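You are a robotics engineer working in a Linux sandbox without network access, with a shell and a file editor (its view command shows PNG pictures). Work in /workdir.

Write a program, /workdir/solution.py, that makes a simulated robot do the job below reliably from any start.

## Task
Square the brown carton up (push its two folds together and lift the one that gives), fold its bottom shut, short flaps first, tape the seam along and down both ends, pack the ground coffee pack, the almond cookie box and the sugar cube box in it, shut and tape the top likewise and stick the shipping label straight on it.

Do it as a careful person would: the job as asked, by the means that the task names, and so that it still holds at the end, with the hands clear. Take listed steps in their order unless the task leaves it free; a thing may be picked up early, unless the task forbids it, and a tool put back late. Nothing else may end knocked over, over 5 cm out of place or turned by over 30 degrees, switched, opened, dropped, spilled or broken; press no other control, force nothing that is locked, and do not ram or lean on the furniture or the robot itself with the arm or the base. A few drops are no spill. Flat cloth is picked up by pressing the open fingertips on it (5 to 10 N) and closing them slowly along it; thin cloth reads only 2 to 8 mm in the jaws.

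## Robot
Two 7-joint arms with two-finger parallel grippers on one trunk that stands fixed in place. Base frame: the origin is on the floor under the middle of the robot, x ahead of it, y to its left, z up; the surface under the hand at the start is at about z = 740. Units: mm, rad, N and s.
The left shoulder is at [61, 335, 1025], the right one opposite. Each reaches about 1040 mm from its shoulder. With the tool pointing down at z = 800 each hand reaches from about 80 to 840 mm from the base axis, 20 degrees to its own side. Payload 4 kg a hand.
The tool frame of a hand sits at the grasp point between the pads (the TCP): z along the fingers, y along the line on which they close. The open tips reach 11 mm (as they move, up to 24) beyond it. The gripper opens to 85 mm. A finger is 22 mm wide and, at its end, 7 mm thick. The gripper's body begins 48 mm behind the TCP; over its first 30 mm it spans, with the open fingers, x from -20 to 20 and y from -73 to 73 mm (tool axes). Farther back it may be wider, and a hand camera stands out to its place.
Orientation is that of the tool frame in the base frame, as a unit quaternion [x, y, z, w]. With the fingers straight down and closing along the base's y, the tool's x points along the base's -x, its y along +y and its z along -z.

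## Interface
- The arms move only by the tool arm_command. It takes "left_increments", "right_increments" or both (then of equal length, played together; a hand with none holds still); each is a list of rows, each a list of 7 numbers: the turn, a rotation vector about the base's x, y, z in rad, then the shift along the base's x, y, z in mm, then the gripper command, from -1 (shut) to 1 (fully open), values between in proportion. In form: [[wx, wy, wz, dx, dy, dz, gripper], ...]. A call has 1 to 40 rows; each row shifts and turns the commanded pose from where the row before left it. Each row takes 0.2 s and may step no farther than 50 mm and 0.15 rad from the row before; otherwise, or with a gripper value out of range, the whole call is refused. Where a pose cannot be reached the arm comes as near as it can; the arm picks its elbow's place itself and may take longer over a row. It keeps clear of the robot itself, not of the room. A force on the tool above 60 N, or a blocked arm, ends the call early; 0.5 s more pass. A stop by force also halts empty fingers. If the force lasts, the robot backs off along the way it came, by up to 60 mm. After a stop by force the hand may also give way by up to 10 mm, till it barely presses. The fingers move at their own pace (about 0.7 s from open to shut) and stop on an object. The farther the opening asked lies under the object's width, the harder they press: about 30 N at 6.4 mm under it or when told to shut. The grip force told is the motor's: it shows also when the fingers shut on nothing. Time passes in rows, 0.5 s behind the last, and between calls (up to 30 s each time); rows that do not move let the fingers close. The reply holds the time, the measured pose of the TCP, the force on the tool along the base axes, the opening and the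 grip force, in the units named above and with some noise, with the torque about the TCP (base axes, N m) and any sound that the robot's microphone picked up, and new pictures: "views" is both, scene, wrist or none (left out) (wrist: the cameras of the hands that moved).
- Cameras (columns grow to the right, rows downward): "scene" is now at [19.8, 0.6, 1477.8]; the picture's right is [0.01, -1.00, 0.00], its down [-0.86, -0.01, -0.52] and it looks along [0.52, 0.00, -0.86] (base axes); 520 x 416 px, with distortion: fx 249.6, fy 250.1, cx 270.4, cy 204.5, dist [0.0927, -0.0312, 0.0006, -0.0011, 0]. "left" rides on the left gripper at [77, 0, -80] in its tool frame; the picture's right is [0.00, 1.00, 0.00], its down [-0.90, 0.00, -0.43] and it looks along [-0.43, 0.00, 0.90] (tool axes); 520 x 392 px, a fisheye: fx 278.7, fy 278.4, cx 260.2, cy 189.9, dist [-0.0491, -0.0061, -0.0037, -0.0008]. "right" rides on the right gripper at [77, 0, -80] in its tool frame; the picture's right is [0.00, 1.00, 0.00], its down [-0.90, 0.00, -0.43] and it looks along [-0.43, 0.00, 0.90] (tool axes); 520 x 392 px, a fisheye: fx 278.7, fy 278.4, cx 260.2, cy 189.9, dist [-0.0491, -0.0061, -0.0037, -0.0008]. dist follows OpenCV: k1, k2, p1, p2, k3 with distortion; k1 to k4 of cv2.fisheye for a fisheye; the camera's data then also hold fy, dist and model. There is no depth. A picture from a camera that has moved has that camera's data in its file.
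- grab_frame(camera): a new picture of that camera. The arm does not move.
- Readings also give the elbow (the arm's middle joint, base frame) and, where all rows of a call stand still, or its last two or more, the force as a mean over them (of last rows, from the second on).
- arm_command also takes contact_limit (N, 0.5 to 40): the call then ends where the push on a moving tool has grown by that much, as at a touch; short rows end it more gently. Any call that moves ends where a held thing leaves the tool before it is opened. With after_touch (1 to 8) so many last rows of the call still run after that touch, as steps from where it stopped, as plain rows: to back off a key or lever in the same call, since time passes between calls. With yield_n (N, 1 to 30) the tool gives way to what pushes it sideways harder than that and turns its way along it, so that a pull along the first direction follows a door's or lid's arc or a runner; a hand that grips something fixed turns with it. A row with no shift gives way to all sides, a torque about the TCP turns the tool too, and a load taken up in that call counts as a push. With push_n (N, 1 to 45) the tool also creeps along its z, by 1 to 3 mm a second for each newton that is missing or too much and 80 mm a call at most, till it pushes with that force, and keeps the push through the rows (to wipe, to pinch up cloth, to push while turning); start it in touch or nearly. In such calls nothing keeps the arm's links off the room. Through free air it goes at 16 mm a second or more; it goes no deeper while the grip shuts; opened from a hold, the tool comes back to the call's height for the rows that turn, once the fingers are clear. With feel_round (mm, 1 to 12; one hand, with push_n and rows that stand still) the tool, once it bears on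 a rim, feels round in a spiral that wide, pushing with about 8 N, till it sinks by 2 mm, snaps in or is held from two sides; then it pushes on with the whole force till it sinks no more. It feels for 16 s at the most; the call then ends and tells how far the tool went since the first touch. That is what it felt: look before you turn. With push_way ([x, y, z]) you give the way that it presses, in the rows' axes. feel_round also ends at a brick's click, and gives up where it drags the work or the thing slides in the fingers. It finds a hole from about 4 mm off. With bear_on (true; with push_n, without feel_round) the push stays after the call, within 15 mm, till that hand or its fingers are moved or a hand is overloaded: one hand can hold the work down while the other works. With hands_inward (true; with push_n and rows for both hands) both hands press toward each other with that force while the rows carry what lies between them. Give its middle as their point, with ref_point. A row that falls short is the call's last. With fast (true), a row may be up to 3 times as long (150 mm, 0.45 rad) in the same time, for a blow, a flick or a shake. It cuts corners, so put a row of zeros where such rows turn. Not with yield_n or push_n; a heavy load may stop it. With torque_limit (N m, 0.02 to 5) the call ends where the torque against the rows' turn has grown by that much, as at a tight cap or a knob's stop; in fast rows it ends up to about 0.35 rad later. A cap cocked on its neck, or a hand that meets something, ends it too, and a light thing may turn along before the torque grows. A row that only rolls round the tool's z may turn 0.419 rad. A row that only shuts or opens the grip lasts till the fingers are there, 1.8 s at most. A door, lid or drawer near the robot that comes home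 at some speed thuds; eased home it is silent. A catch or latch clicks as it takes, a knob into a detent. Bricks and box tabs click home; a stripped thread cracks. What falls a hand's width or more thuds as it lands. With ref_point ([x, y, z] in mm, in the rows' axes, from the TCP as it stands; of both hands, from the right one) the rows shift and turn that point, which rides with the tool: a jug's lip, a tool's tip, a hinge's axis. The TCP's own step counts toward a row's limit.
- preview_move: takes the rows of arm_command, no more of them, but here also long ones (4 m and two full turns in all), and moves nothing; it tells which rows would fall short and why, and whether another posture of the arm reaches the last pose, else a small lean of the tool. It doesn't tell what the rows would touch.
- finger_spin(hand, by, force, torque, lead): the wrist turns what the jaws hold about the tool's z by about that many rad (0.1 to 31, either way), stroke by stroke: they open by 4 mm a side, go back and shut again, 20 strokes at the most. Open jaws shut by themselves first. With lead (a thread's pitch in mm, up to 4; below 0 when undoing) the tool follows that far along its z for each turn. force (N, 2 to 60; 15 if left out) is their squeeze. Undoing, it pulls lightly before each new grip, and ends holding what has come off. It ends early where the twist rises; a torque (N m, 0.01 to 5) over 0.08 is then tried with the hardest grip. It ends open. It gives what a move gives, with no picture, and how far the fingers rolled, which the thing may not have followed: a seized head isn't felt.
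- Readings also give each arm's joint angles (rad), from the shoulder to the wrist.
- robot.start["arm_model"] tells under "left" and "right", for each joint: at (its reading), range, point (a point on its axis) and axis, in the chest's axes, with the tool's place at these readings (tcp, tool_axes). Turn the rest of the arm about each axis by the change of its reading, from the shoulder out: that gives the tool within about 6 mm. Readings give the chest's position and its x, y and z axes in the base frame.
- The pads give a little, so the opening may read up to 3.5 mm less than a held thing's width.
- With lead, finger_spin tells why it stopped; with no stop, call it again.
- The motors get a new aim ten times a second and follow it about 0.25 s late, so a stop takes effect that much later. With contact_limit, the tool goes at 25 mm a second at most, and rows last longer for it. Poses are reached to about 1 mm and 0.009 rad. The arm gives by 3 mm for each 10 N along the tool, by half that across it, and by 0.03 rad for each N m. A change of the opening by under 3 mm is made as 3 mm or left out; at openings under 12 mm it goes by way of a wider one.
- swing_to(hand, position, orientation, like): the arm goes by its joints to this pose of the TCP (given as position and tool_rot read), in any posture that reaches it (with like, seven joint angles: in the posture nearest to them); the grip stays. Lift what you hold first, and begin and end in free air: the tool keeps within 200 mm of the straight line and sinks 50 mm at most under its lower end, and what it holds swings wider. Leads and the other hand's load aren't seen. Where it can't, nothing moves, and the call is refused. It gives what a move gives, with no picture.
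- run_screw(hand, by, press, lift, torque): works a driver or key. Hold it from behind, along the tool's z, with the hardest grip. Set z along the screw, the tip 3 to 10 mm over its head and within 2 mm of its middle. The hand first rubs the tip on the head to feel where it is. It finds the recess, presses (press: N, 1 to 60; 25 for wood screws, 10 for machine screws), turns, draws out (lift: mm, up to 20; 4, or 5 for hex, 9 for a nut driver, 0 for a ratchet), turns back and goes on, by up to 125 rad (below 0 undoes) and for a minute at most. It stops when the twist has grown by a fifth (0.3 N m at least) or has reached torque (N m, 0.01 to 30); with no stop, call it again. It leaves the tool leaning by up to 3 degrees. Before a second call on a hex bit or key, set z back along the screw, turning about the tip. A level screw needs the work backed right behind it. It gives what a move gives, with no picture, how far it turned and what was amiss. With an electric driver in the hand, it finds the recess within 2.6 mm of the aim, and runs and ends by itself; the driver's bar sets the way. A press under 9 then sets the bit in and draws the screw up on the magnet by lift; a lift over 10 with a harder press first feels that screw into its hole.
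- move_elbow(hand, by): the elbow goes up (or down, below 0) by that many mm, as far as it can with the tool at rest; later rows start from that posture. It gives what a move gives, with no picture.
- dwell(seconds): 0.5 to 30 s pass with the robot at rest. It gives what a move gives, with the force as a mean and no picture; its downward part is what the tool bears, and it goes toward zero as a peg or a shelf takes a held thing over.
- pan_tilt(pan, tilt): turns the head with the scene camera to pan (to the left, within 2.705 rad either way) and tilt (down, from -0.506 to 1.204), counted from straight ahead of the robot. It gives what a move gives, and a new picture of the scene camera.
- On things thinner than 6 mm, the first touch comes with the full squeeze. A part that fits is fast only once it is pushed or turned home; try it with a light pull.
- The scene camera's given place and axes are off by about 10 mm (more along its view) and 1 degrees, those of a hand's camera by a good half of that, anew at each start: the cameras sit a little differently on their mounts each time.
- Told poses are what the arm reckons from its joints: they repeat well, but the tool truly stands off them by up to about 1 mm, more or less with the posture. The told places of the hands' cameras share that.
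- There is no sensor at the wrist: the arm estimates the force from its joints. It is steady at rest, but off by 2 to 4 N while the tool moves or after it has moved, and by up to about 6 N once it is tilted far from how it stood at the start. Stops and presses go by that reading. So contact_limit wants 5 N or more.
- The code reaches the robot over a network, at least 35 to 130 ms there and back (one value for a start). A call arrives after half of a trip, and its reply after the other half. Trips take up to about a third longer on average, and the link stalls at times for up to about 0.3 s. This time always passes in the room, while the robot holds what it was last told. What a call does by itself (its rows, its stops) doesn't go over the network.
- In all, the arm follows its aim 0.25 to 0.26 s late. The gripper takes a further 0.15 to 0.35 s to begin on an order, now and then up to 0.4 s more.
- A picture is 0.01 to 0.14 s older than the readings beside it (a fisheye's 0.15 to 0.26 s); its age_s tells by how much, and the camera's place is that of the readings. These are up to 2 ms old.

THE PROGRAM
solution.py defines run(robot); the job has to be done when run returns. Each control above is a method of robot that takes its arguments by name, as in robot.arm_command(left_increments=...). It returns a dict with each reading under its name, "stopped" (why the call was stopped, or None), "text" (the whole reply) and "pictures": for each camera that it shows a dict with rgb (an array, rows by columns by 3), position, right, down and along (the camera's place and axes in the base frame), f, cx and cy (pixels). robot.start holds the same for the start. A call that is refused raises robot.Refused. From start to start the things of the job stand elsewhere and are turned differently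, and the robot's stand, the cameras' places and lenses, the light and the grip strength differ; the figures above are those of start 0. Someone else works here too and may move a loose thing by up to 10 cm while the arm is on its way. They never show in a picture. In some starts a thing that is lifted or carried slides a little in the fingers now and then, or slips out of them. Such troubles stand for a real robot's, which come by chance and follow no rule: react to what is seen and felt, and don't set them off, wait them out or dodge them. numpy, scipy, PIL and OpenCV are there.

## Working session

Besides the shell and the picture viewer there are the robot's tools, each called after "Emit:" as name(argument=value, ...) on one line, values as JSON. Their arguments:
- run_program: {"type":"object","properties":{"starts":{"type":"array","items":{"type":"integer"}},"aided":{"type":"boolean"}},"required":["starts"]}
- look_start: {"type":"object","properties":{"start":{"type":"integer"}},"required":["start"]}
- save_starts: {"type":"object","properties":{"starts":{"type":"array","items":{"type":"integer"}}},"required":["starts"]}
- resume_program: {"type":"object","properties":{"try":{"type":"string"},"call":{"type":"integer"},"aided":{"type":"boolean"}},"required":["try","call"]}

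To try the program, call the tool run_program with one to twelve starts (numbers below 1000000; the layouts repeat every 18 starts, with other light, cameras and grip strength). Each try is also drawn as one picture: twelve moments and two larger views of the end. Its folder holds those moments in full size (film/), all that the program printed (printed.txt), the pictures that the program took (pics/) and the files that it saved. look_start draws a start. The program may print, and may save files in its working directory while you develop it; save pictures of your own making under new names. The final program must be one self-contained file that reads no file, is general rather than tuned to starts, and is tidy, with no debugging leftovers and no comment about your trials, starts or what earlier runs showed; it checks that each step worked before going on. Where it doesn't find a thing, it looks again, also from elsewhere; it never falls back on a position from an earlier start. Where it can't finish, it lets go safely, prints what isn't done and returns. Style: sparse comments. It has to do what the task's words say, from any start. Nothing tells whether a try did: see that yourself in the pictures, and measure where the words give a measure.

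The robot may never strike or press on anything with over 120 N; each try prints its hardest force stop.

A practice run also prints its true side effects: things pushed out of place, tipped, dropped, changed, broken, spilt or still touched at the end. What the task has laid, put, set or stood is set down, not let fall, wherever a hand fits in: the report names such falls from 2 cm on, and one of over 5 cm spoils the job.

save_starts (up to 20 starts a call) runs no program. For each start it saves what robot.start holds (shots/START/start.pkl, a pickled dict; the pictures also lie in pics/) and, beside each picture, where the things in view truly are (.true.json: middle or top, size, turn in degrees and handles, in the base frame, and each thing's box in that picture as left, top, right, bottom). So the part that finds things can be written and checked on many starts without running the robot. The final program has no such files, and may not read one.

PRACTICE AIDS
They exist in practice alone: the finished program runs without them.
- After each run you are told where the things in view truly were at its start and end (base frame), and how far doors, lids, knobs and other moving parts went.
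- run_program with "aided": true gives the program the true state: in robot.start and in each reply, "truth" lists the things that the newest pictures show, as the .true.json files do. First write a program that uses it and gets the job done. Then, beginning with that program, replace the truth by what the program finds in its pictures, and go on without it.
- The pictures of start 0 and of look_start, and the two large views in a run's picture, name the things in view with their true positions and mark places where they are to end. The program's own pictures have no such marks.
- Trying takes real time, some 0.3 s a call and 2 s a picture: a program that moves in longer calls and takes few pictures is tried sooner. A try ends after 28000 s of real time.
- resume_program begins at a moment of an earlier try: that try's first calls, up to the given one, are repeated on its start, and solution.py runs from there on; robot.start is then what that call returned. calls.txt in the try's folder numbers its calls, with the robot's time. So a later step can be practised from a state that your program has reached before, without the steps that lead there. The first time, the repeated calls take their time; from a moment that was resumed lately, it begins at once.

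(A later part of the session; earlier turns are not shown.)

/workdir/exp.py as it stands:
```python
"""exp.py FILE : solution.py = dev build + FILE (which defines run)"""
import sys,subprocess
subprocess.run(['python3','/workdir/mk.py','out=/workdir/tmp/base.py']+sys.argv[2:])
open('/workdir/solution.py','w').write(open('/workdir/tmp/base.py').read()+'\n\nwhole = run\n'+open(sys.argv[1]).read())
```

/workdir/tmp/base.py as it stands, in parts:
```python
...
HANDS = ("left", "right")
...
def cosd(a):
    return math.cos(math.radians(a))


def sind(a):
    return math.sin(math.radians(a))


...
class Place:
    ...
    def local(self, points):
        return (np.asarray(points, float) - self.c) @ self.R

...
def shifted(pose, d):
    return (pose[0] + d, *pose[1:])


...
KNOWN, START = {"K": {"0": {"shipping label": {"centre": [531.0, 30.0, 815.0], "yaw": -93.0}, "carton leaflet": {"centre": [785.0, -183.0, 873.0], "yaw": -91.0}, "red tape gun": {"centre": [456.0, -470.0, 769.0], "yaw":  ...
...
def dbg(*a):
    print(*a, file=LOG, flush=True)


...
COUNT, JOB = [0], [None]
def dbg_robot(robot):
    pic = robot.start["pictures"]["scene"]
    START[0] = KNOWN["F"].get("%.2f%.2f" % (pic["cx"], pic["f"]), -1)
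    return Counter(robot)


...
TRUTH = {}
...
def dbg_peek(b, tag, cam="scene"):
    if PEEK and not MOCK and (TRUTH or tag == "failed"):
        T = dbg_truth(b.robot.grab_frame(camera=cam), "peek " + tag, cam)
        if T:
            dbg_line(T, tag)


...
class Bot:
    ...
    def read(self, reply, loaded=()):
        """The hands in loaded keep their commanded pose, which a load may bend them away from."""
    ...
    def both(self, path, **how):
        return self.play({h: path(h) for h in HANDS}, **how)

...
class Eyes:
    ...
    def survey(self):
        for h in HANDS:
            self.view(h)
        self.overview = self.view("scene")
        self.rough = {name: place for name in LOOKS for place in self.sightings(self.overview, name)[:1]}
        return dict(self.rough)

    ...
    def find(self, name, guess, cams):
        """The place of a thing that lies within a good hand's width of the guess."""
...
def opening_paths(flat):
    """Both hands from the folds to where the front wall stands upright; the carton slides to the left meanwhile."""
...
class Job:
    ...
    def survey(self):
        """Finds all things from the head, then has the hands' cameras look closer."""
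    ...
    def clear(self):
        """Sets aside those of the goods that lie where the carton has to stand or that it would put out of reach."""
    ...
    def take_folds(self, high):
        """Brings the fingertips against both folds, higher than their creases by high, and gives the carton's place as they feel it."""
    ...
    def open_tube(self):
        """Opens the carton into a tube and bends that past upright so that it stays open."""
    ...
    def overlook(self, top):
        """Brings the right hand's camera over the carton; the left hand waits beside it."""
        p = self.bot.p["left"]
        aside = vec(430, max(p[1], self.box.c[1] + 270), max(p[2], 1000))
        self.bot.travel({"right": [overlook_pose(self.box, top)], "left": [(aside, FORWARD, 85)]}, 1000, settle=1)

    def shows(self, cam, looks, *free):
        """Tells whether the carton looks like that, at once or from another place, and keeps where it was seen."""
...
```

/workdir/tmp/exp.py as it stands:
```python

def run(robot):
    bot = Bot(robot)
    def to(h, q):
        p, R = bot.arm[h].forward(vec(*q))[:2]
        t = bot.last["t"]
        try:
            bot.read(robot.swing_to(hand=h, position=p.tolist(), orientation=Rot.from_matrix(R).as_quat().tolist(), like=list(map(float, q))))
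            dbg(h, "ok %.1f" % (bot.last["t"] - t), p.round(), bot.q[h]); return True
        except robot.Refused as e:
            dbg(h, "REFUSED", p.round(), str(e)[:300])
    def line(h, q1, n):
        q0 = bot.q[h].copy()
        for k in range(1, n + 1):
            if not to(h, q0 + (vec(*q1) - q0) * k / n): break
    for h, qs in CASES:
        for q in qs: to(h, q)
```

Emit:
run_program(starts=[0,1,2], aided=true)

```text
start 0: the program crashed; ended at 120 s after 58 calls; force stops 1, the hardest at 62 N; side effects: coffee carton back is still touched; picture: runs/050_start0/film.png
truly, at the start (base frame, mm): brown carton middle [360.0, -152.0, 742.0], turned -106.0 degrees; ground coffee pack middle [356.0, 32.0, 760.0], turned 5.0 degrees; brown carton inside top [317.0, -140.0, 813.0], turned -106.0 degrees; almond cookie box middle [275.0, 252.0, 759.0], turned -153.0 degrees; sugar cube box middle [463.0, 172.0, 755.0], turned 114.0 degrees; shipping label middle [531.0, 30.0, 815.0], turned -93.0 degrees; brown carton front top flap middle [442.0, -177.0, 742.0], turned to 0.0 degrees (shut 90.0, open 0.0); brown carton left top flap middle [447.0, -147.0, 748.0], turned to 0.0 degrees (shut 90.0, open 0.0); brown carton back top flap middle [403.0, -311.0, 751.0], turned to 0.0 degrees (shut 90.0, open 0.0); carton leaflet middle [785.0, -183.0, 873.0], turned -91.0 degrees; red tape gun middle [456.0, -470.0, 769.0], turned 5.0 degrees; brown carton left wall middle [368.0, -124.0, 748.0], turned to 2.0 degrees (shut 90.0, open 0.0); brown carton back wall middle [320.0, -287.0, 751.0], turned to 178.0 degrees (shut 90.0, open 0.0); label feeder middle [561.0, 29.0, 777.0], turned -93.0 degrees; brown carton left bottom flap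 middle [289.0, -100.0, 748.0], turned to 0.0 degrees (shut 90.0, open 0.0); brown carton front bottom flap middle [277.0, -128.0, 742.0], turned to 0.0 degrees (shut 90.0, open 0.0)
truly, at the end (base frame, mm): brown carton middle [335.0, -99.0, 768.0], turned -89.0 degrees; ground coffee pack middle [356.0, 32.0, 760.0], turned 5.0 degrees; brown carton inside top [290.0, -109.0, 840.0], turned -89.0 degrees; almond cookie box middle [275.0, 252.0, 759.0], turned -153.0 degrees; sugar cube box middle [463.0, 172.0, 755.0], turned 114.0 degrees; shipping label middle [531.0, 30.0, 815.0], turned -93.0 degrees; brown carton back wall middle [336.0, -239.0, 759.0], turned to 178.0 degrees (shut 90.0, open 0.0); brown carton left wall middle [335.0, -70.0, 779.0], turned to 2.0 degrees (shut 90.0, open 0.0); brown carton front top flap middle [421.0, -98.0, 768.0], turned to -0.0 degrees (shut 90.0, open 0.0); brown carton back top flap middle [423.0, -238.0, 759.0], turned to 0.0 degrees (shut 90.0, open 0.0); brown carton front bottom flap middle [249.0, -100.0, 769.0], turned to -0.0 degrees (shut 90.0, open 0.0); brown carton back bottom flap middle [250.0, -240.0, 759.0], turned to 0.0 degrees (shut 90.0, open 0.0); brown carton left top flap middle [417.0, -69.0, 779.0], turned to 0.0 degrees (shut 90.0, open 0.0); brown carton left bottom flap middle [252.0, -71.0, 779.0], turned to 0.1 degrees (shut 90.0, open 0.0); label feeder middle [561.0, 29.0, 777.0], turned -93.0 degrees; red napkin middle [553.0, 371.0, 748.0], its own corners [[522.0, 498.0, 741.0], [591.0, 316.0, 754.0], [569.0, 418.0, 755.0], [680.0, 365.0, 749.0]], 36% lying open
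truly, parts that move: brown carton front top flap turns from 90 (shut) to 0 (open) degrees: 0 at the start, 0 to 0.1 on the way, -0 at the end; brown carton left top flap turns from 90 (shut) to 0 (open) degrees: 0 at the start, 0 to 0 on the way, 0 at the end; brown carton back top flap turns from 90 (shut) to 0 (open) degrees: 0 at the start, 0 to 0 on the way, 0 at the end; brown carton left wall turns from 90 (shut) to 0 (open) degrees: 2 at the start, 2 to 48.5 on the way, 2 at the end; brown carton back wall turns from 90 (shut) to 0 (open) degrees: 178 at the start, 131.5 to 178 on the way, 178 at the end; brown carton left bottom flap turns from 90 (shut) to 0 (open) degrees: 0 at the start, 0 to 0.1 on the way, 0.1 at the end; brown carton front bottom flap turns from 90 (shut) to 0 (open) degrees: 0 at the start, 0 to 0 on the way, -0 at the end; brown carton back bottom flap turns from 90 (shut) to 0 (open) degrees: 0 at the start, 0 to 0 on the way, 0 at the end
Traceback (most recent call last):
  File "solution.py", line 2145, in run
    bot.go("right", press(z), step=20, settle=1)
    ~~~~~~^^^^^^^^^^^^^^^^^^^^^^^^^^^^^^^^^^^^^^
  File "solution.py", line 512, in go
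    return self.play({h: poses}, **how)
           ~~~~~~~~~^^^^^^^^^^^^^^^^^^^
  File "solution.py", line 505, in play
    raise Trouble("a hand ran into something")
<run_path>.Trouble: a hand ran into something

start 1: the program crashed; ended at 124 s after 55 calls; force stops 1, the hardest at 68 N; side effects: coffee carton back is still touched; picture: runs/050_start1/film.png
truly, at the start (base frame, mm): brown carton middle [518.0, -214.0, 742.0], turned -31.0 degrees; ground coffee pack middle [307.0, -26.0, 760.0], turned -1.0 degrees; brown carton inside top [495.0, -252.0, 813.0], turned -31.0 degrees; almond cookie box middle [290.0, 109.0, 759.0], turned -11.0 degrees; sugar cube box middle [431.0, 22.0, 755.0], turned -124.0 degrees; shipping label middle [582.0, 26.0, 815.0], turned -85.0 degrees; red tape gun middle [425.0, -581.0, 769.0], turned 6.0 degrees; label feeder middle [612.0, 29.0, 777.0], turned -85.0 degrees; brown carton back bottom flap middle [593.0, -361.0, 751.0], turned to 0.0 degrees (shut 90.0, open 0.0); brown carton front bottom flap middle [473.0, -288.0, 742.0], turned to 0.0 degrees (shut 90.0, open 0.0); brown carton back wall middle [638.0, -287.0, 751.0], turned to 178.0 degrees (shut 90.0, open 0.0); brown carton left bottom flap middle [450.0, -269.0, 748.0], turned to 0.0 degrees (shut 90.0, open 0.0); brown carton left top flap middle [535.0, -128.0, 748.0], turned to 0.0 degrees (shut 90.0, open 0.0); red napkin middle [602.0, 271.0, 748.0], its own corners [[572.0, 398.0, 741.0], [641.0, 216.0, 754.0], [619.0, 318.0, 755.0], [730.0, 265.0, 749.0]], 36% lying open; brown carton front top flap middle [563.0, -141.0, 742.0], turned to 0.0 degrees (shut 90.0, open 0.0); brown carton left wall middle [492.0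, -199.0, 748.0], turned to 2.0 degrees (shut 90.0, open 0.0)
truly, at the end (base frame, mm): brown carton middle [538.0, -86.0, 799.0], turned -89.0 degrees; ground coffee pack middle [307.0, -26.0, 760.0], turned -1.0 degrees; brown carton inside top [493.0, -106.0, 868.0], turned -89.0 degrees; almond cookie box middle [290.0, 109.0, 759.0], turned -11.0 degrees; sugar cube box middle [431.0, 22.0, 755.0], turned -124.0 degrees; shipping label middle [582.0, 26.0, 815.0], turned -85.0 degrees; brown carton left wall middle [537.0, -59.0, 813.0], turned to 2.0 degrees (shut 90.0, open 0.0); brown carton back wall middle [540.0, -224.0, 771.0], turned to 178.0 degrees (shut 90.0, open 0.0); brown carton front top flap middle [624.0, -84.0, 799.0], turned to -0.1 degrees (shut 90.0, open 0.0); brown carton front bottom flap middle [451.0, -88.0, 799.0], turned to 0.0 degrees (shut 90.0, open 0.0); brown carton left top flap middle [619.0, -57.0, 813.0], turned to 0.3 degrees (shut 90.0, open 0.0); brown carton left bottom flap middle [455.0, -60.0, 813.0], turned to 0.0 degrees (shut 90.0, open 0.0); brown carton back top flap middle [627.0, -222.0, 771.0], turned to 0.0 degrees (shut 90.0, open 0.0); brown carton back bottom flap middle [454.0, -225.0, 771.0], turned to 0.0 degrees (shut 90.0, open 0.0); label feeder middle [612.0, 29.0, 777.0], turned -85.0 degrees; carton leaflet middle [882.0, -168.0, 873.0], turned -87.0 degrees
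truly, parts that move: brown carton back bottom flap turns from 90 (shut) to 0 (open) degrees: 0 at the start, 0 to 0 on the way, 0 at the end; brown carton front bottom flap turns from 90 (shut) to 0 (open) degrees: 0 at the start, 0 to 0.1 on the way, 0 at the end; brown carton back wall turns from 90 (shut) to 0 (open) degrees: 178 at the start, 110.4 to 178 on the way, 178 at the end; brown carton left bottom flap turns from 90 (shut) to 0 (open) degrees: 0 at the start, 0 to 0 on the way, 0 at the end; brown carton left top flap turns from 90 (shut) to 0 (open) degrees: 0 at the start, 0 to 0.3 on the way, 0.3 at the end; brown carton front top flap turns from 90 (shut) to 0 (open) degrees: 0 at the start, -0.1 to 0.1 on the way, -0.1 at the end; brown carton left wall turns from 90 (shut) to 0 (open) degrees: 2 at the start, 2 to 69.6 on the way, 2 at the end; brown carton back top flap turns from 90 (shut) to 0 (open) degrees: 0 at the start, 0 to 0 on the way, 0 at the end
Traceback (most recent call last):
  File "solution.py", line 2145, in run
    bot.go("right", press(z), step=20, settle=1)
    ~~~~~~^^^^^^^^^^^^^^^^^^^^^^^^^^^^^^^^^^^^^^
  File "solution.py", line 512, in go
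    return self.play({h: poses}, **how)
           ~~~~~~~~~^^^^^^^^^^^^^^^^^^^
  File "solution.py", line 505, in play
    raise Trouble("a hand ran into something")
<run_path>.Trouble: a hand ran into something

start 2: the program crashed; ended at 124 s after 56 calls; force stops 1, the hardest at 61 N; side effects: coffee carton left is still touched; picture: runs/050_start2/film.png
truly, at the start (base frame, mm): brown carton middle [356.0, -51.0, 742.0], turned -92.0 degrees; ground coffee pack middle [312.0, 165.0, 760.0], turned 90.0 degrees; brown carton inside top [311.0, -50.0, 813.0], turned -92.0 degrees; almond cookie box middle [316.0, 297.0, 759.0], turned -21.0 degrees; sugar cube box middle [431.0, 173.0, 755.0], turned -70.0 degrees; shipping label middle [552.0, 194.0, 815.0], turned -81.0 degrees; carton leaflet middle [702.0, -136.0, 873.0], turned -93.0 degrees; red napkin middle [552.0, 421.0, 748.0], its own corners [[522.0, 548.0, 741.0], [591.0, 366.0, 754.0], [569.0, 468.0, 755.0], [680.0, 415.0, 749.0]], 36% lying open; brown carton back top flap middle [437.0, -194.0, 751.0], turned to 0.0 degrees (shut 90.0, open 0.0); brown carton front top flap middle [442.0, -54.0, 742.0], turned to 0.0 degrees (shut 90.0, open 0.0); brown carton left top flap middle [439.0, -24.0, 748.0], turned to 0.0 degrees (shut 90.0, open 0.0); label feeder middle [582.0, 199.0, 777.0], turned -81.0 degrees; brown carton back wall middle [351.0, -191.0, 751.0], turned to 178.0 degrees (shut 90.0, open 0.0); brown carton left wall middle [357.0, -21.0, 748.0], turned to 2.0 degrees (shut 90.0, open 0.0); red tape gun middle [378.0, -360.0, 769.0], turned 0.0 degrees; brown carton back bottom flap middle [265.0, -188.0, 751.0], turned to 0.0 degrees (shut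 90.0, open 0.0)
truly, at the end (base frame, mm): ground coffee pack middle [312.0, 168.0, 760.0], turned 91.0 degrees; brown carton inside top [371.0, 105.0, 859.0], turned -97.0 degrees; almond cookie box middle [316.0, 297.0, 759.0], turned -21.0 degrees; sugar cube box middle [431.0, 173.0, 755.0], turned -70.0 degrees; shipping label middle [552.0, 194.0, 815.0], turned -81.0 degrees; brown carton left wall middle [426.0, 141.0, 806.0], turned to 2.0 degrees (shut 90.0, open 0.0); brown carton front bottom flap middle [338.0, 125.0, 787.0], turned to 3.7 degrees (shut 90.0, open 0.0); brown carton left bottom flap middle [345.0, 152.0, 800.0], turned to -3.1 degrees (shut 90.0, open 0.0); brown carton front top flap middle [508.0, 100.0, 805.0], turned to 5.6 degrees (shut 90.0, open 0.0); brown carton left top flap middle [507.0, 128.0, 817.0], turned to -5.0 degrees (shut 90.0, open 0.0); brown carton back wall middle [406.0, -25.0, 772.0], turned to 178.0 degrees (shut 90.0, open 0.0); brown carton back bottom flap middle [320.0, -13.0, 766.0], turned to -5.0 degrees (shut 90.0, open 0.0); brown carton back top flap middle [491.0, -37.0, 781.0], turned to -1.4 degrees (shut 90.0, open 0.0); label feeder middle [582.0, 199.0, 777.0], turned -81.0 degrees; red napkin middle [552.0, 421.0, 748.0], its own corners [[522.0, 548.0, 741.0], [591.0, 366.0, 754.0], [569.0, 468.0, 755.0], [680.0, 415.0, 749.0]], 36% lying open; carton leaflet middle [702.0, -136.0, 873.0], turned -93.0 degrees
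truly, parts that move: brown carton back top flap turns from 90 (shut) to 0 (open) degrees: 0 at the start, -1.4 to 0 on the way, -1.4 at the end; brown carton front top flap turns from 90 (shut) to 0 (open) degrees: 0 at the start, 0 to 5.6 on the way, 5.6 at the end; brown carton left top flap turns from 90 (shut) to 0 (open) degrees: 0 at the start, -5 to 0 on the way, -5 at the end; brown carton back wall turns from 90 (shut) to 0 (open) degrees: 178 at the start, 94.8 to 178 on the way, 178 at the end; brown carton left wall turns from 90 (shut) to 0 (open) degrees: 2 at the start, 2 to 85.2 on the way, 2 at the end; brown carton back bottom flap turns from 90 (shut) to 0 (open) degrees: 0 at the start, -5.2 to 0 on the way, -5 at the end; brown carton left bottom flap turns from 90 (shut) to 0 (open) degrees: 0 at the start, -3.7 to 0 on the way, -3.1 at the end; brown carton front bottom flap turns from 90 (shut) to 0 (open) degrees: 0 at the start, 0 to 4.3 on the way, 3.7 at the end
Traceback (most recent call last):
  File "solution.py", line 2145, in run
    bot.go("right", press(z), step=20, settle=1)
    ~~~~~~^^^^^^^^^^^^^^^^^^^^^^^^^^^^^^^^^^^^^^
  File "solution.py", line 512, in go
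    return self.play({h: poses}, **how)
           ~~~~~~~~~^^^^^^^^^^^^^^^^^^^
  File "solution.py", line 505, in play
    raise Trouble("a hand ran into something")
<run_path>.Trouble: a hand ran into something
```

```bash
cd /workdir; for s in 0 1 2; do echo "--- $s"; grep -v "^        q" runs/050_start$s/log.txt | sed -n '/T at/,$p' | grep -v "^\[" | sed -E 's/ (bb|bt|fb|ft|lb|lt)=-?[0-9]+//g' | cut -c1-150; done
```

```text
--- 0
   T at 11 bw=132 lw=48 rb=0 rw=48
#40  t=85 |l 338,-51,991 F-0,1,-2 w50 |r 336,-355,766 F0,0,-0 w50
   T off bw=168 lw=12 rb=1
#42  t=88 |l 338,-51,991 F0,1,-2 w50 |r 336,-430,996 F-1,-0,-1 w50
   posture right 0.13 -> 0.04 [-0.49 -0.27 -0.9   1.85 -0.14  1.28 -0.38]
#44  t=104 |l 431,107,1001 F-1,-0,-1 w85 |r 302,-163,1090 F-1,1,0 w85
   T look bw=168 lw=12 rb=1
#46  t=107 |l 449,381,1060 F0,0,-2 w85 |r 302,-163,1090 F-1,-0,-0 w85
   posture right 0.04 -> 0.23 [-0.62  0.37 -1.5   1.83  0.39  1.31 -0.98]
#47  t=108 |l 449,380,1060 F0,0,-2 w85 |r 302,-163,1090 F-1,-0,-0 w85
#48  t=111 |l 449,380,1060 F0,0,-1 w85 |r 338,-169,1090 F-0,0,1 w85
#49  t=112 |l 449,380,1060 F-0,0,-2 w85 |r 337,-169,994 F0,-0,0 w0
#50  t=114 |l 449,380,1060 F0,0,-2 w85 |r 338,-168,915 F-2,1,2 w0
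   T press 150 bw=168 lw=12 rb=1
#52  t=116 |l 449,380,1060 F-0,0,-2 w85 |r 337,-168,864 F-1,1,2 w0
   T press 100 bw=168 lw=12 rb=1
#54  t=117 |l 449,380,1060 F-0,0,-2 w85 |r 337,-168,814 F1,2,0 w0
   T press 50 bw=168 lw=12 rb=1
#56  t=119 |l 449,380,1060 F-0,0,-2 w85 |r 339,-168,793 F-2,-0,27 w0
   T press 20 c=335,-99,768 yaw=-90.0 tilt=8 bw=178 lw=2
#58  t=120 |l 449,380,1060 F-1,0,-1 w85 |r 340,-168,794 F-1,0,8 w0 STOP row 2 (right hand): the force on the tool passed its limit at 62 N (the readin
--- 1
   T at 15 c=540,-128,833 yaw=-88.0 tilt=64 bw=110 lw=70 rb=0 rw=70
#41  t=94 |l 537,-73,1027 F0,-0,-0 w50 |r 547,-331,766 F1,0,-1 w50 heard=thud
   T off c=537,-77,788 yaw=-88.0 tilt=27 bw=153 lw=27 rb=1
#43  t=97 |l 537,-73,1027 F0,-0,-0 w50 |r 550,-406,995 F0,-0,1 w50
#45  t=113 |l 429,75,1027 F1,-1,0 w85 |r 508,-196,1090 F0,1,1 w85
   T look c=537,-77,788 yaw=-88.0 tilt=27 bw=153 lw=27 rb=1
#47  t=116 |l 450,381,1060 F-0,-1,0 w85 |r 508,-196,1090 F0,1,0 w85
#48  t=118 |l 450,381,1060 F-1,1,2 w85 |r 540,-139,994 F1,2,0 w0
#49  t=119 |l 450,380,1060 F-1,1,2 w85 |r 540,-139,914 F0,1,1 w0
   T press 150 c=537,-77,788 yaw=-88.0 tilt=27 bw=153 lw=27 rb=1
#51  t=121 |l 450,380,1060 F-0,1,2 w85 |r 540,-140,864 F-1,0,-0 w0
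   T press 100 c=537,-77,788 yaw=-88.0 tilt=27 bw=153 lw=27 rb=1
#53  t=122 |l 450,380,1060 F-1,1,2 w85 |r 541,-139,820 F-2,-1,12 w0
   T press 50 bw=178 lw=2
#55  t=124 |l 450,380,1060 F-2,0,0 w85 |r 541,-140,820 F-2,-2,7 w0 STOP row 3 (right hand): the force on the tool passed its limit at 68 N (the readin
--- 2
   T at 18 c=416,78,841 yaw=-92.0 tilt=79 bw=95 lw=85 rb=0 rw=85
#42  t=94 |l 414,114,1040 F-1,1,-1 w50 |r 410,-101,765 F0,-2,-2 w50 heard=thud
   T off c=419,144,808 yaw=-92.0 tilt=35 bw=142 lw=38 rb=0
#44  t=97 |l 414,114,1040 F-0,0,-1 w50 |r 408,-176,995 F-0,-2,-2 w50
#46  t=114 |l 428,264,1040 F1,0,-1 w85 |r 378,-6,1089 F1,-2,0 w85
   T look c=422,128,798 yaw=-94.0 tilt=34 bw=146 lw=34 rb=1
#48  t=116 |l 450,380,1060 F-0,-0,-0 w85 |r 378,-6,1089 F1,-2,-0 w85
#49  t=118 |l 450,380,1060 F0,1,-0 w85 |r 415,95,994 F0,-1,-0 w0
#50  t=119 |l 450,380,1060 F0,1,-0 w85 |r 415,93,913 F1,-1,-2 w0
   T press 150 c=422,128,798 yaw=-94.0 tilt=34 bw=146 lw=34 rb=1
#52  t=121 |l 450,380,1060 F0,1,-0 w85 |r 414,94,864 F-1,-1,-0 w0
   T press 100 bw=156 lw=24 rb=1
#54  t=122 |l 450,380,1060 F-0,1,0 w85 |r 415,94,822 F-2,-6,16 w0
   T press 50 bw=178 lw=2
#56  t=124 |l 450,380,1060 F-1,0,-0 w85 |r 415,95,823 F-5,-6,12 w0 STOP row 3 (right hand): the force on the tool passed its limit at 61 N (the readin
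```

```bash
cd /workdir; python3 - <<'E'
import json
L=[json.loads(l) for l in open('runs/048_start255/seen.jsonl')]
for d in L[-3:]:
    print(d['call'],d['tag'])
    for n,t in d['truth'].items():
        if 'wall' in n or n in('brown carton','red tape gun') or 'flap' in n and 'front' in n: print('  ',n,t['centre'],t.get('yaw'),t.get('tilt'),t.get('now'))
E
grep -A1 -E "^#6[5-9]" runs/048_start255/log.txt | cut -c1-200; sed -n 66,68p runs/048_start255/calls.txt | cut -c1-300; grep -c heard runs/048_start255/log.txt
```

```text
61 find flat carton<refind<take_folds
   brown carton [434.0, -181.0, 742.0] -92.0 0 None
   red tape gun [419.0, -553.0, 769.0] 1.0 0 None
   left wall [435.0, -151.0, 748.0] None None 2.0
   back wall [430.0, -321.0, 751.0] None None 178.0
   front top flap [520.0, -184.0, 742.0] None None 0.0
   front bottom flap [348.0, -178.0, 742.0] None None 0.0
62 find flat carton<refind<take_folds
   red tape gun [419.0, -553.0, 769.0] 1.0 0 None
   left wall [435.0, -151.0, 748.0] None None 2.0
   back wall [430.0, -321.0, 751.0] None None 178.0
   front top flap [520.0, -184.0, 742.0] None None 0.0
   front bottom flap [348.0, -178.0, 742.0] None None 0.0
74 carton<shows<square
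   back wall [430.0, -264.0, 836.0] None None 139.7
   left wall [434.0, -109.0, 790.0] None None 40.3
   front bottom flap [347.0, -155.0, 742.0] None None -0.0
   front top flap [519.0, -159.0, 742.0] None None -0.0
#65 take_folds:1566 t=132 |l 439,-72,764 F1,1,-0 w50 |r 427,-438,766 F-1,-2,-1 w50 STOP row 5 (right hand): touch
        q 0.30,1.22,-1.13,1.42,1.13,1.23,0.04 e439,223,1175 g0 | -1.24,1.37,-1.44,1.94,1.19,1.20,0.93 e185,-722,1116 g0
#66 open_folds:1579 t=135 |l 439,-70,903 F1,9,6 w51 |r 429,-384,765 F-0,-12,-2 w50
        q 0.24,1.03,-1.28,1.35,0.97,1.40,0.13 e410,255,1247 g2 | -1.24,1.47,-1.47,1.95,1.13,1.14,0.94 e187,-728,1074 g0
--
#67 open_folds:1583 t=140 |l 435,-150,950 F1,1,0 w50 |r 428,-409,990 F-1,1,-1 w50
        q 0.19,1.03,-1.40,1.35,0.97,1.18,0.12 e414,272,1245 g0 | -1.36,1.36,-1.84,1.63,0.59,1.49,1.15 e134,-734,1119 g0
#68 open_tube:1593 t=142 |l 435,-150,950 F1,1,0 w50 |r 434,-202,970 F1,0,-0 w50
        q 0.19,1.03,-1.40,1.35,0.97,1.18,0.12 e414,272,1245 g0 | -1.11,1.42,-1.75,1.98,0.64,0.90,0.88 e231,-708,1095 g0
#69 open_tube:1594 t=145 |l 435,-150,950 F1,1,0 w50 |r 433,-238,949 F-0,1,-0 w50
        q 0.19,1.03,-1.40,1.35,0.97,1.18,0.12 e414,272,1245 g0 | -1.19,1.48,-1.73,1.96,0.65,0.98,0.97 e205,-723,1070 g0
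66 134.7 s arm_command
67 140.2 s arm_command
68 142.4 s arm_command
0
```

```bash
cd /workdir; python3 - <<'E'
import re,glob
out=[]
for f in sorted(glob.glob('runs/04[3-8]_*/log.txt')):
    t=open(f).read()
    s=t[t.find('== 1'):t.find('== 2')]
    m=re.findall(r'carton q (\S+) moved (\S+) (\S+) (\S+)',s)
    o=re.findall(r'open_folds\S+ t=\d+ \|l \S+,(\d+) F\S+,(\S+) w',s)
    if m and len(o)>1: out.append((float(m[0][2]),f[5:17],m[0][0],o[1]))
out.sort()
print(len(out)); print(' '.join('%.0f/%s/%s'%(a,d[0],d[1]) for a,b,c,d in out))
E
```

```text
55
-63/950/0 5/956/8 6/955/5 6/955/4 8/955/5 9/956/8 9/955/7 9/956/8 9/955/6 9/956/5 10/955/7 10/956/7 10/955/3 10/956/3 10/954/2 10/955/7 10/955/7 10/956/6 10/955/7 10/955/6 10/956/8 10/956/8 10/955/5 10/954/5 11/955/6 11/955/5 11/955/5 11/956/6 11/954/6 11/956/8 11/955/5 11/956/6 12/955/6 12/955/5 12/955/7 12/956/8 12/956/8 12/956/9 12/956/9 12/955/4 12/956/6 12/955/2 12/955/7 12/956/9 12/956/9 13/956/7 13/955/5 13/956/5 13/955/6 14/956/6 14/955/8 14/956/6 14/955/5 14/956/7 14/956/5
```

```bash
cd /workdir; cat > exps/half.py <<'E'
def run(robot):
    robot = dbg_robot(robot)
    job = Job(robot); JOB[0] = job; bot = job.bot
    job.survey(); job.clear()
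    extra = {0: 3.5, 1: -4, 2: -7}[START[0] % 3]
    flat = job.take_folds({h: 0 for h in HANDS})
    ways = opening_paths(flat)
    angles = (0, 3, 6, 10, *range(15, 90, 5), 89, 94, 99, 103, 105, 105, 105, 105)
    ways["left"] = [shifted(p, (Z * sind(a) - flat.e1 * cosd(a)) * extra * np.clip((a - 60) / 29, 0, 1)) for p, a in zip(ways["left"], angles)]
    bot.both(lambda h: ways[h][:11], step=25, settle=1)
    last = 11
    for stop in (20, 21, 22, 24, 27):
        bot.both(lambda h: ways[h][last:stop], step=25, settle=2)
        last = stop
        dbg_peek(bot, "at %d" % angles[stop - 1])
        dbg("   ", {n: np.round(flat.local(t["centre"])) for n, (c, t) in TRUTH.items() if "wall" in n and c == COUNT[0]}, np.round(bot.p["left"] - bot.aim["left"][0], 1))
    job.open_folds = lambda: flat
    job.box = job.open_tube()
    job.overlook(208)
    job.shows("right", tube_looks)
E
python3 exp.py exps/half.py
```

```text
2116 lines
```

Emit:
run_program(starts=[0,1,2], aided=true)

```text
start 0: the program ran to its end; ended at 124 s after 59 calls; force stops 0; side effects: none; picture: runs/051_start0/film.png
truly, at the start (base frame, mm): brown carton middle [360.0, -152.0, 742.0], turned -106.0 degrees; ground coffee pack middle [356.0, 32.0, 760.0], turned 5.0 degrees; brown carton inside top [317.0, -140.0, 813.0], turned -106.0 degrees; almond cookie box middle [275.0, 252.0, 759.0], turned -153.0 degrees; sugar cube box middle [463.0, 172.0, 755.0], turned 114.0 degrees; shipping label middle [531.0, 30.0, 815.0], turned -93.0 degrees; brown carton front top flap middle [442.0, -177.0, 742.0], turned to 0.0 degrees (shut 90.0, open 0.0); brown carton left top flap middle [447.0, -147.0, 748.0], turned to 0.0 degrees (shut 90.0, open 0.0); brown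 carton back top flap middle [403.0, -311.0, 751.0], turned to 0.0 degrees (shut 90.0, open 0.0); carton leaflet middle [785.0, -183.0, 873.0], turned -91.0 degrees; red tape gun middle [456.0, -470.0, 769.0], turned 5.0 degrees; brown carton left wall middle [368.0, -124.0, 748.0], turned to 2.0 degrees (shut 90.0, open 0.0); brown carton back wall middle [320.0, -287.0, 751.0], turned to 178.0 degrees (shut 90.0, open 0.0); label feeder middle [561.0, 29.0, 777.0], turned -93.0 degrees; brown carton left bottom flap middle [289.0, -100.0, 748.0], turned to 0.0 degrees (shut 90.0, open 0.0); brown carton front bottom flap middle [277.0, -128.0, 742.0], turned to 0.0 degrees (shut 90.0, open 0.0)
truly, at the end (base frame, mm): brown carton middle [341.0, -81.0, 842.0], turned -91.0 degrees; ground coffee pack middle [356.0, 32.0, 760.0], turned 5.0 degrees; brown carton inside top [295.0, -152.0, 852.0], turned -91.0 degrees; almond cookie box middle [275.0, 252.0, 759.0], turned -153.0 degrees; sugar cube box middle [463.0, 172.0, 755.0], turned 114.0 degrees; shipping label middle [531.0, 30.0, 815.0], turned -93.0 degrees; brown carton left wall middle [340.0, -140.0, 944.0], turned to 82.4 degrees (shut 90.0, open 0.0); brown carton left bottom flap middle [257.0, -139.0, 944.0], turned to 0.0 degrees (shut 90.0, open 0.0); brown carton left top flap middle [422.0, -141.0, 944.0], turned to 0.0 degrees (shut 90.0, open 0.0); brown carton front top flap middle [427.0, -83.0, 842.0], turned to 0.1 degrees (shut 90.0, open 0.0); brown carton back wall middle [338.0, -225.0, 843.0], turned to 97.6 degrees (shut 90.0, open 0.0); brown carton back bottom flap middle [252.0, -223.0, 843.0], turned to -0.0 degrees (shut 90.0, open 0.0); brown carton front bottom flap middle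 [255.0, -80.0, 842.0], turned to 0.0 degrees (shut 90.0, open 0.0); label feeder middle [561.0, 29.0, 777.0], turned -93.0 degrees; brown carton back top flap middle [425.0, -226.0, 843.0], turned to -0.0 degrees (shut 90.0, open 0.0); brown carton right wall middle [339.0, -166.0, 742.0], turned to 82.4 degrees (shut 90.0, open 0.0)
truly, parts that move: brown carton front top flap turns from 90 (shut) to 0 (open) degrees: 0 at the start, 0 to 0.1 on the way, 0.1 at the end; brown carton left top flap turns from 90 (shut) to 0 (open) degrees: 0 at the start, 0 to 0 on the way, 0 at the end; brown carton back top flap turns from 90 (shut) to 0 (open) degrees: 0 at the start, 0 to 0 on the way, -0 at the end; brown carton left wall turns from 90 (shut) to 0 (open) degrees: 2 at the start, 2 to 128.8 on the way, 82.4 at the end; brown carton back wall turns from 90 (shut) to 0 (open) degrees: 178 at the start, 51.2 to 178 on the way, 97.6 at the end; brown carton left bottom flap turns from 90 (shut) to 0 (open) degrees: 0 at the start, 0 to 0 on the way, 0 at the end; brown carton front bottom flap turns from 90 (shut) to 0 (open) degrees: 0 at the start, 0 to 0 on the way, 0 at the end; brown carton back bottom flap turns from 90 (shut) to 0 (open) degrees: 0 at the start, 0 to 0 on the way, -0 at the end

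start 1: the program ran to its end; ended at 137 s after 61 calls; force stops 0; side effects: none; picture: runs/051_start1/film.png
truly, at the start (base frame, mm): brown carton middle [518.0, -214.0, 742.0], turned -31.0 degrees; ground coffee pack middle [307.0, -26.0, 760.0], turned -1.0 degrees; brown carton inside top [495.0, -252.0, 813.0], turned -31.0 degrees; almond cookie box middle [290.0, 109.0, 759.0], turned -11.0 degrees; sugar cube box middle [431.0, 22.0, 755.0], turned -124.0 degrees; shipping label middle [582.0, 26.0, 815.0], turned -85.0 degrees; red tape gun middle [425.0, -581.0, 769.0], turned 6.0 degrees; label feeder middle [612.0, 29.0, 777.0], turned -85.0 degrees; brown carton back bottom flap middle [593.0, -361.0, 751.0], turned to 0.0 degrees (shut 90.0, open 0.0); brown carton front bottom flap middle [473.0, -288.0, 742.0], turned to 0.0 degrees (shut 90.0, open 0.0); brown carton back wall middle [638.0, -287.0, 751.0], turned to 178.0 degrees (shut 90.0, open 0.0); brown carton left bottom flap middle [450.0, -269.0, 748.0], turned to 0.0 degrees (shut 90.0, open 0.0); brown carton left top flap middle [535.0, -128.0, 748.0], turned to 0.0 degrees (shut 90.0, open 0.0); red napkin middle [602.0, 271.0, 748.0], its own corners [[572.0, 398.0, 741.0], [641.0, 216.0, 754.0], [619.0, 318.0, 755.0], [730.0, 265.0, 749.0]], 36% lying open; brown carton front top flap middle [563.0, -141.0, 742.0], turned to 0.0 degrees (shut 90.0, open 0.0); brown carton left wall middle [492.0, -199.0, 748.0], turned to 2.0 degrees (shut 90.0, open 0.0)
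truly, at the end (base frame, mm): brown carton middle [544.0, -113.0, 842.0], turned -90.0 degrees; ground coffee pack middle [307.0, -26.0, 760.0], turned -1.0 degrees; brown carton inside top [500.0, -185.0, 852.0], turned -90.0 degrees; almond cookie box middle [290.0, 109.0, 759.0], turned -11.0 degrees; sugar cube box middle [431.0, 22.0, 755.0], turned -124.0 degrees; shipping label middle [582.0, 26.0, 815.0], turned -85.0 degrees; brown carton left wall middle [544.0, -173.0, 944.0], turned to 82.7 degrees (shut 90.0, open 0.0); brown carton left bottom flap middle [462.0, -173.0, 944.0], turned to 0.0 degrees (shut 90.0, open 0.0); brown carton left top flap middle [627.0, -172.0, 944.0], turned to 0.1 degrees (shut 90.0, open 0.0); brown carton front bottom flap middle [458.0, -114.0, 842.0], turned to 0.1 degrees (shut 90.0, open 0.0); brown carton back wall middle [545.0, -257.0, 843.0], turned to 97.3 degrees (shut 90.0, open 0.0); brown carton back bottom flap middle [459.0, -258.0, 843.0], turned to 0.0 degrees (shut 90.0, open 0.0); brown carton back top flap middle [631.0, -256.0, 843.0], turned to -0.0 degrees (shut 90.0, open 0.0); brown carton front top flap middle [630.0, -113.0, 842.0], turned to 0.1 degrees (shut 90.0, open 0.0); label feeder middle [612.0, 29.0, 777.0], turned -85.0 degrees; brown carton right wall middle [545.0, -198.0, 742.0], turned to 82.7 degrees (shut 90.0, open 0.0)
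truly, parts that move: brown carton back bottom flap turns from 90 (shut) to 0 (open) degrees: 0 at the start, 0 to 0 on the way, 0 at the end; brown carton front bottom flap turns from 90 (shut) to 0 (open) degrees: 0 at the start, 0 to 0.1 on the way, 0.1 at the end; brown carton back wall turns from 90 (shut) to 0 (open) degrees: 178 at the start, 51.1 to 178 on the way, 97.3 at the end; brown carton left bottom flap turns from 90 (shut) to 0 (open) degrees: 0 at the start, 0 to 0 on the way, 0 at the end; brown carton left top flap turns from 90 (shut) to 0 (open) degrees: 0 at the start, 0 to 0.1 on the way, 0.1 at the end; brown carton front top flap turns from 90 (shut) to 0 (open) degrees: 0 at the start, 0 to 0.1 on the way, 0.1 at the end; brown carton left wall turns from 90 (shut) to 0 (open) degrees: 2 at the start, 2 to 128.9 on the way, 82.7 at the end; brown carton back top flap turns from 90 (shut) to 0 (open) degrees: 0 at the start, 0 to 0 on the way, -0 at the end

start 2: the program ran to its end; ended at 133 s after 62 calls; force stops 0; side effects: none; picture: runs/051_start2/film.png
truly, at the start (base frame, mm): brown carton middle [356.0, -51.0, 742.0], turned -92.0 degrees; ground coffee pack middle [312.0, 165.0, 760.0], turned 90.0 degrees; brown carton inside top [311.0, -50.0, 813.0], turned -92.0 degrees; almond cookie box middle [316.0, 297.0, 759.0], turned -21.0 degrees; sugar cube box middle [431.0, 173.0, 755.0], turned -70.0 degrees; shipping label middle [552.0, 194.0, 815.0], turned -81.0 degrees; carton leaflet middle [702.0, -136.0, 873.0], turned -93.0 degrees; red napkin middle [552.0, 421.0, 748.0], its own corners [[522.0, 548.0, 741.0], [591.0, 366.0, 754.0], [569.0, 468.0, 755.0], [680.0, 415.0, 749.0]],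 36% lying open; brown carton back top flap middle [437.0, -194.0, 751.0], turned to 0.0 degrees (shut 90.0, open 0.0); brown carton front top flap middle [442.0, -54.0, 742.0], turned to 0.0 degrees (shut 90.0, open 0.0); brown carton left top flap middle [439.0, -24.0, 748.0], turned to 0.0 degrees (shut 90.0, open 0.0); label feeder middle [582.0, 199.0, 777.0], turned -81.0 degrees; brown carton back wall middle [351.0, -191.0, 751.0], turned to 178.0 degrees (shut 90.0, open 0.0); brown carton left wall middle [357.0, -21.0, 748.0], turned to 2.0 degrees (shut 90.0, open 0.0); red tape gun middle [378.0, -360.0, 769.0], turned 0.0 degrees; brown carton back bottom flap middle [265.0, -188.0, 751.0], turned to 0.0 degrees (shut 90.0, open 0.0)
truly, at the end (base frame, mm): brown carton middle [469.0, 28.0, 757.0], turned -101.0 degrees; ground coffee pack middle [312.0, 165.0, 760.0], turned 90.0 degrees; brown carton inside top [424.0, 27.0, 828.0], turned -101.0 degrees; almond cookie box middle [316.0, 297.0, 759.0], turned -21.0 degrees; sugar cube box middle [481.0, 176.0, 755.0], turned -80.0 degrees; shipping label middle [552.0, 194.0, 815.0], turned -81.0 degrees; brown carton left bottom flap middle [397.0, 86.0, 816.0], turned to 0.0 degrees (shut 90.0, open 0.0); brown carton back wall middle [447.0, -84.0, 842.0], turned to 135.9 degrees (shut 90.0, open 0.0); brown carton back bottom flap middle [362.0, -67.0, 842.0], turned to -0.0 degrees (shut 90.0, open 0.0); brown carton left wall middle [478.0, 70.0, 816.0], turned to 44.1 degrees (shut 90.0, open 0.0); label feeder middle [582.0, 199.0, 777.0], turned -81.0 degrees; brown carton back top flap middle [532.0, -101.0, 842.0], turned to -0.0 degrees (shut 90.0, open 0.0); brown carton left top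 flap middle [559.0, 54.0, 816.0], turned to 0.0 degrees (shut 90.0, open 0.0); red napkin middle [552.0, 421.0, 748.0], its own corners [[522.0, 548.0, 741.0], [591.0, 366.0, 754.0], [569.0, 468.0, 755.0], [680.0, 415.0, 749.0]], 36% lying open; brown carton front bottom flap middle [385.0, 45.0, 757.0], turned to 0.0 degrees (shut 90.0, open 0.0); brown carton right bottom flap middle [358.0, -109.0, 783.0], turned to 0.1 degrees (shut 90.0, open 0.0)
truly, parts that move: brown carton back top flap turns from 90 (shut) to 0 (open) degrees: 0 at the start, 0 to 0 on the way, -0 at the end; brown carton front top flap turns from 90 (shut) to 0 (open) degrees: 0 at the start, 0 to 0.1 on the way, 0.1 at the end; brown carton left top flap turns from 90 (shut) to 0 (open) degrees: 0 at the start, 0 to 0 on the way, 0 at the end; brown carton back wall turns from 90 (shut) to 0 (open) degrees: 178 at the start, 78.4 to 178 on the way, 135.9 at the end; brown carton left wall turns from 90 (shut) to 0 (open) degrees: 2 at the start, 2 to 101.6 on the way, 44.1 at the end; brown carton back bottom flap turns from 90 (shut) to 0 (open) degrees: 0 at the start, 0 to 0 on the way, -0 at the end; brown carton left bottom flap turns from 90 (shut) to 0 (open) degrees: 0 at the start, 0 to 0 on the way, 0 at the end; brown carton front bottom flap turns from 90 (shut) to 0 (open) degrees: 0 at the start, 0 to 0.1 on the way, 0 at the end
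```

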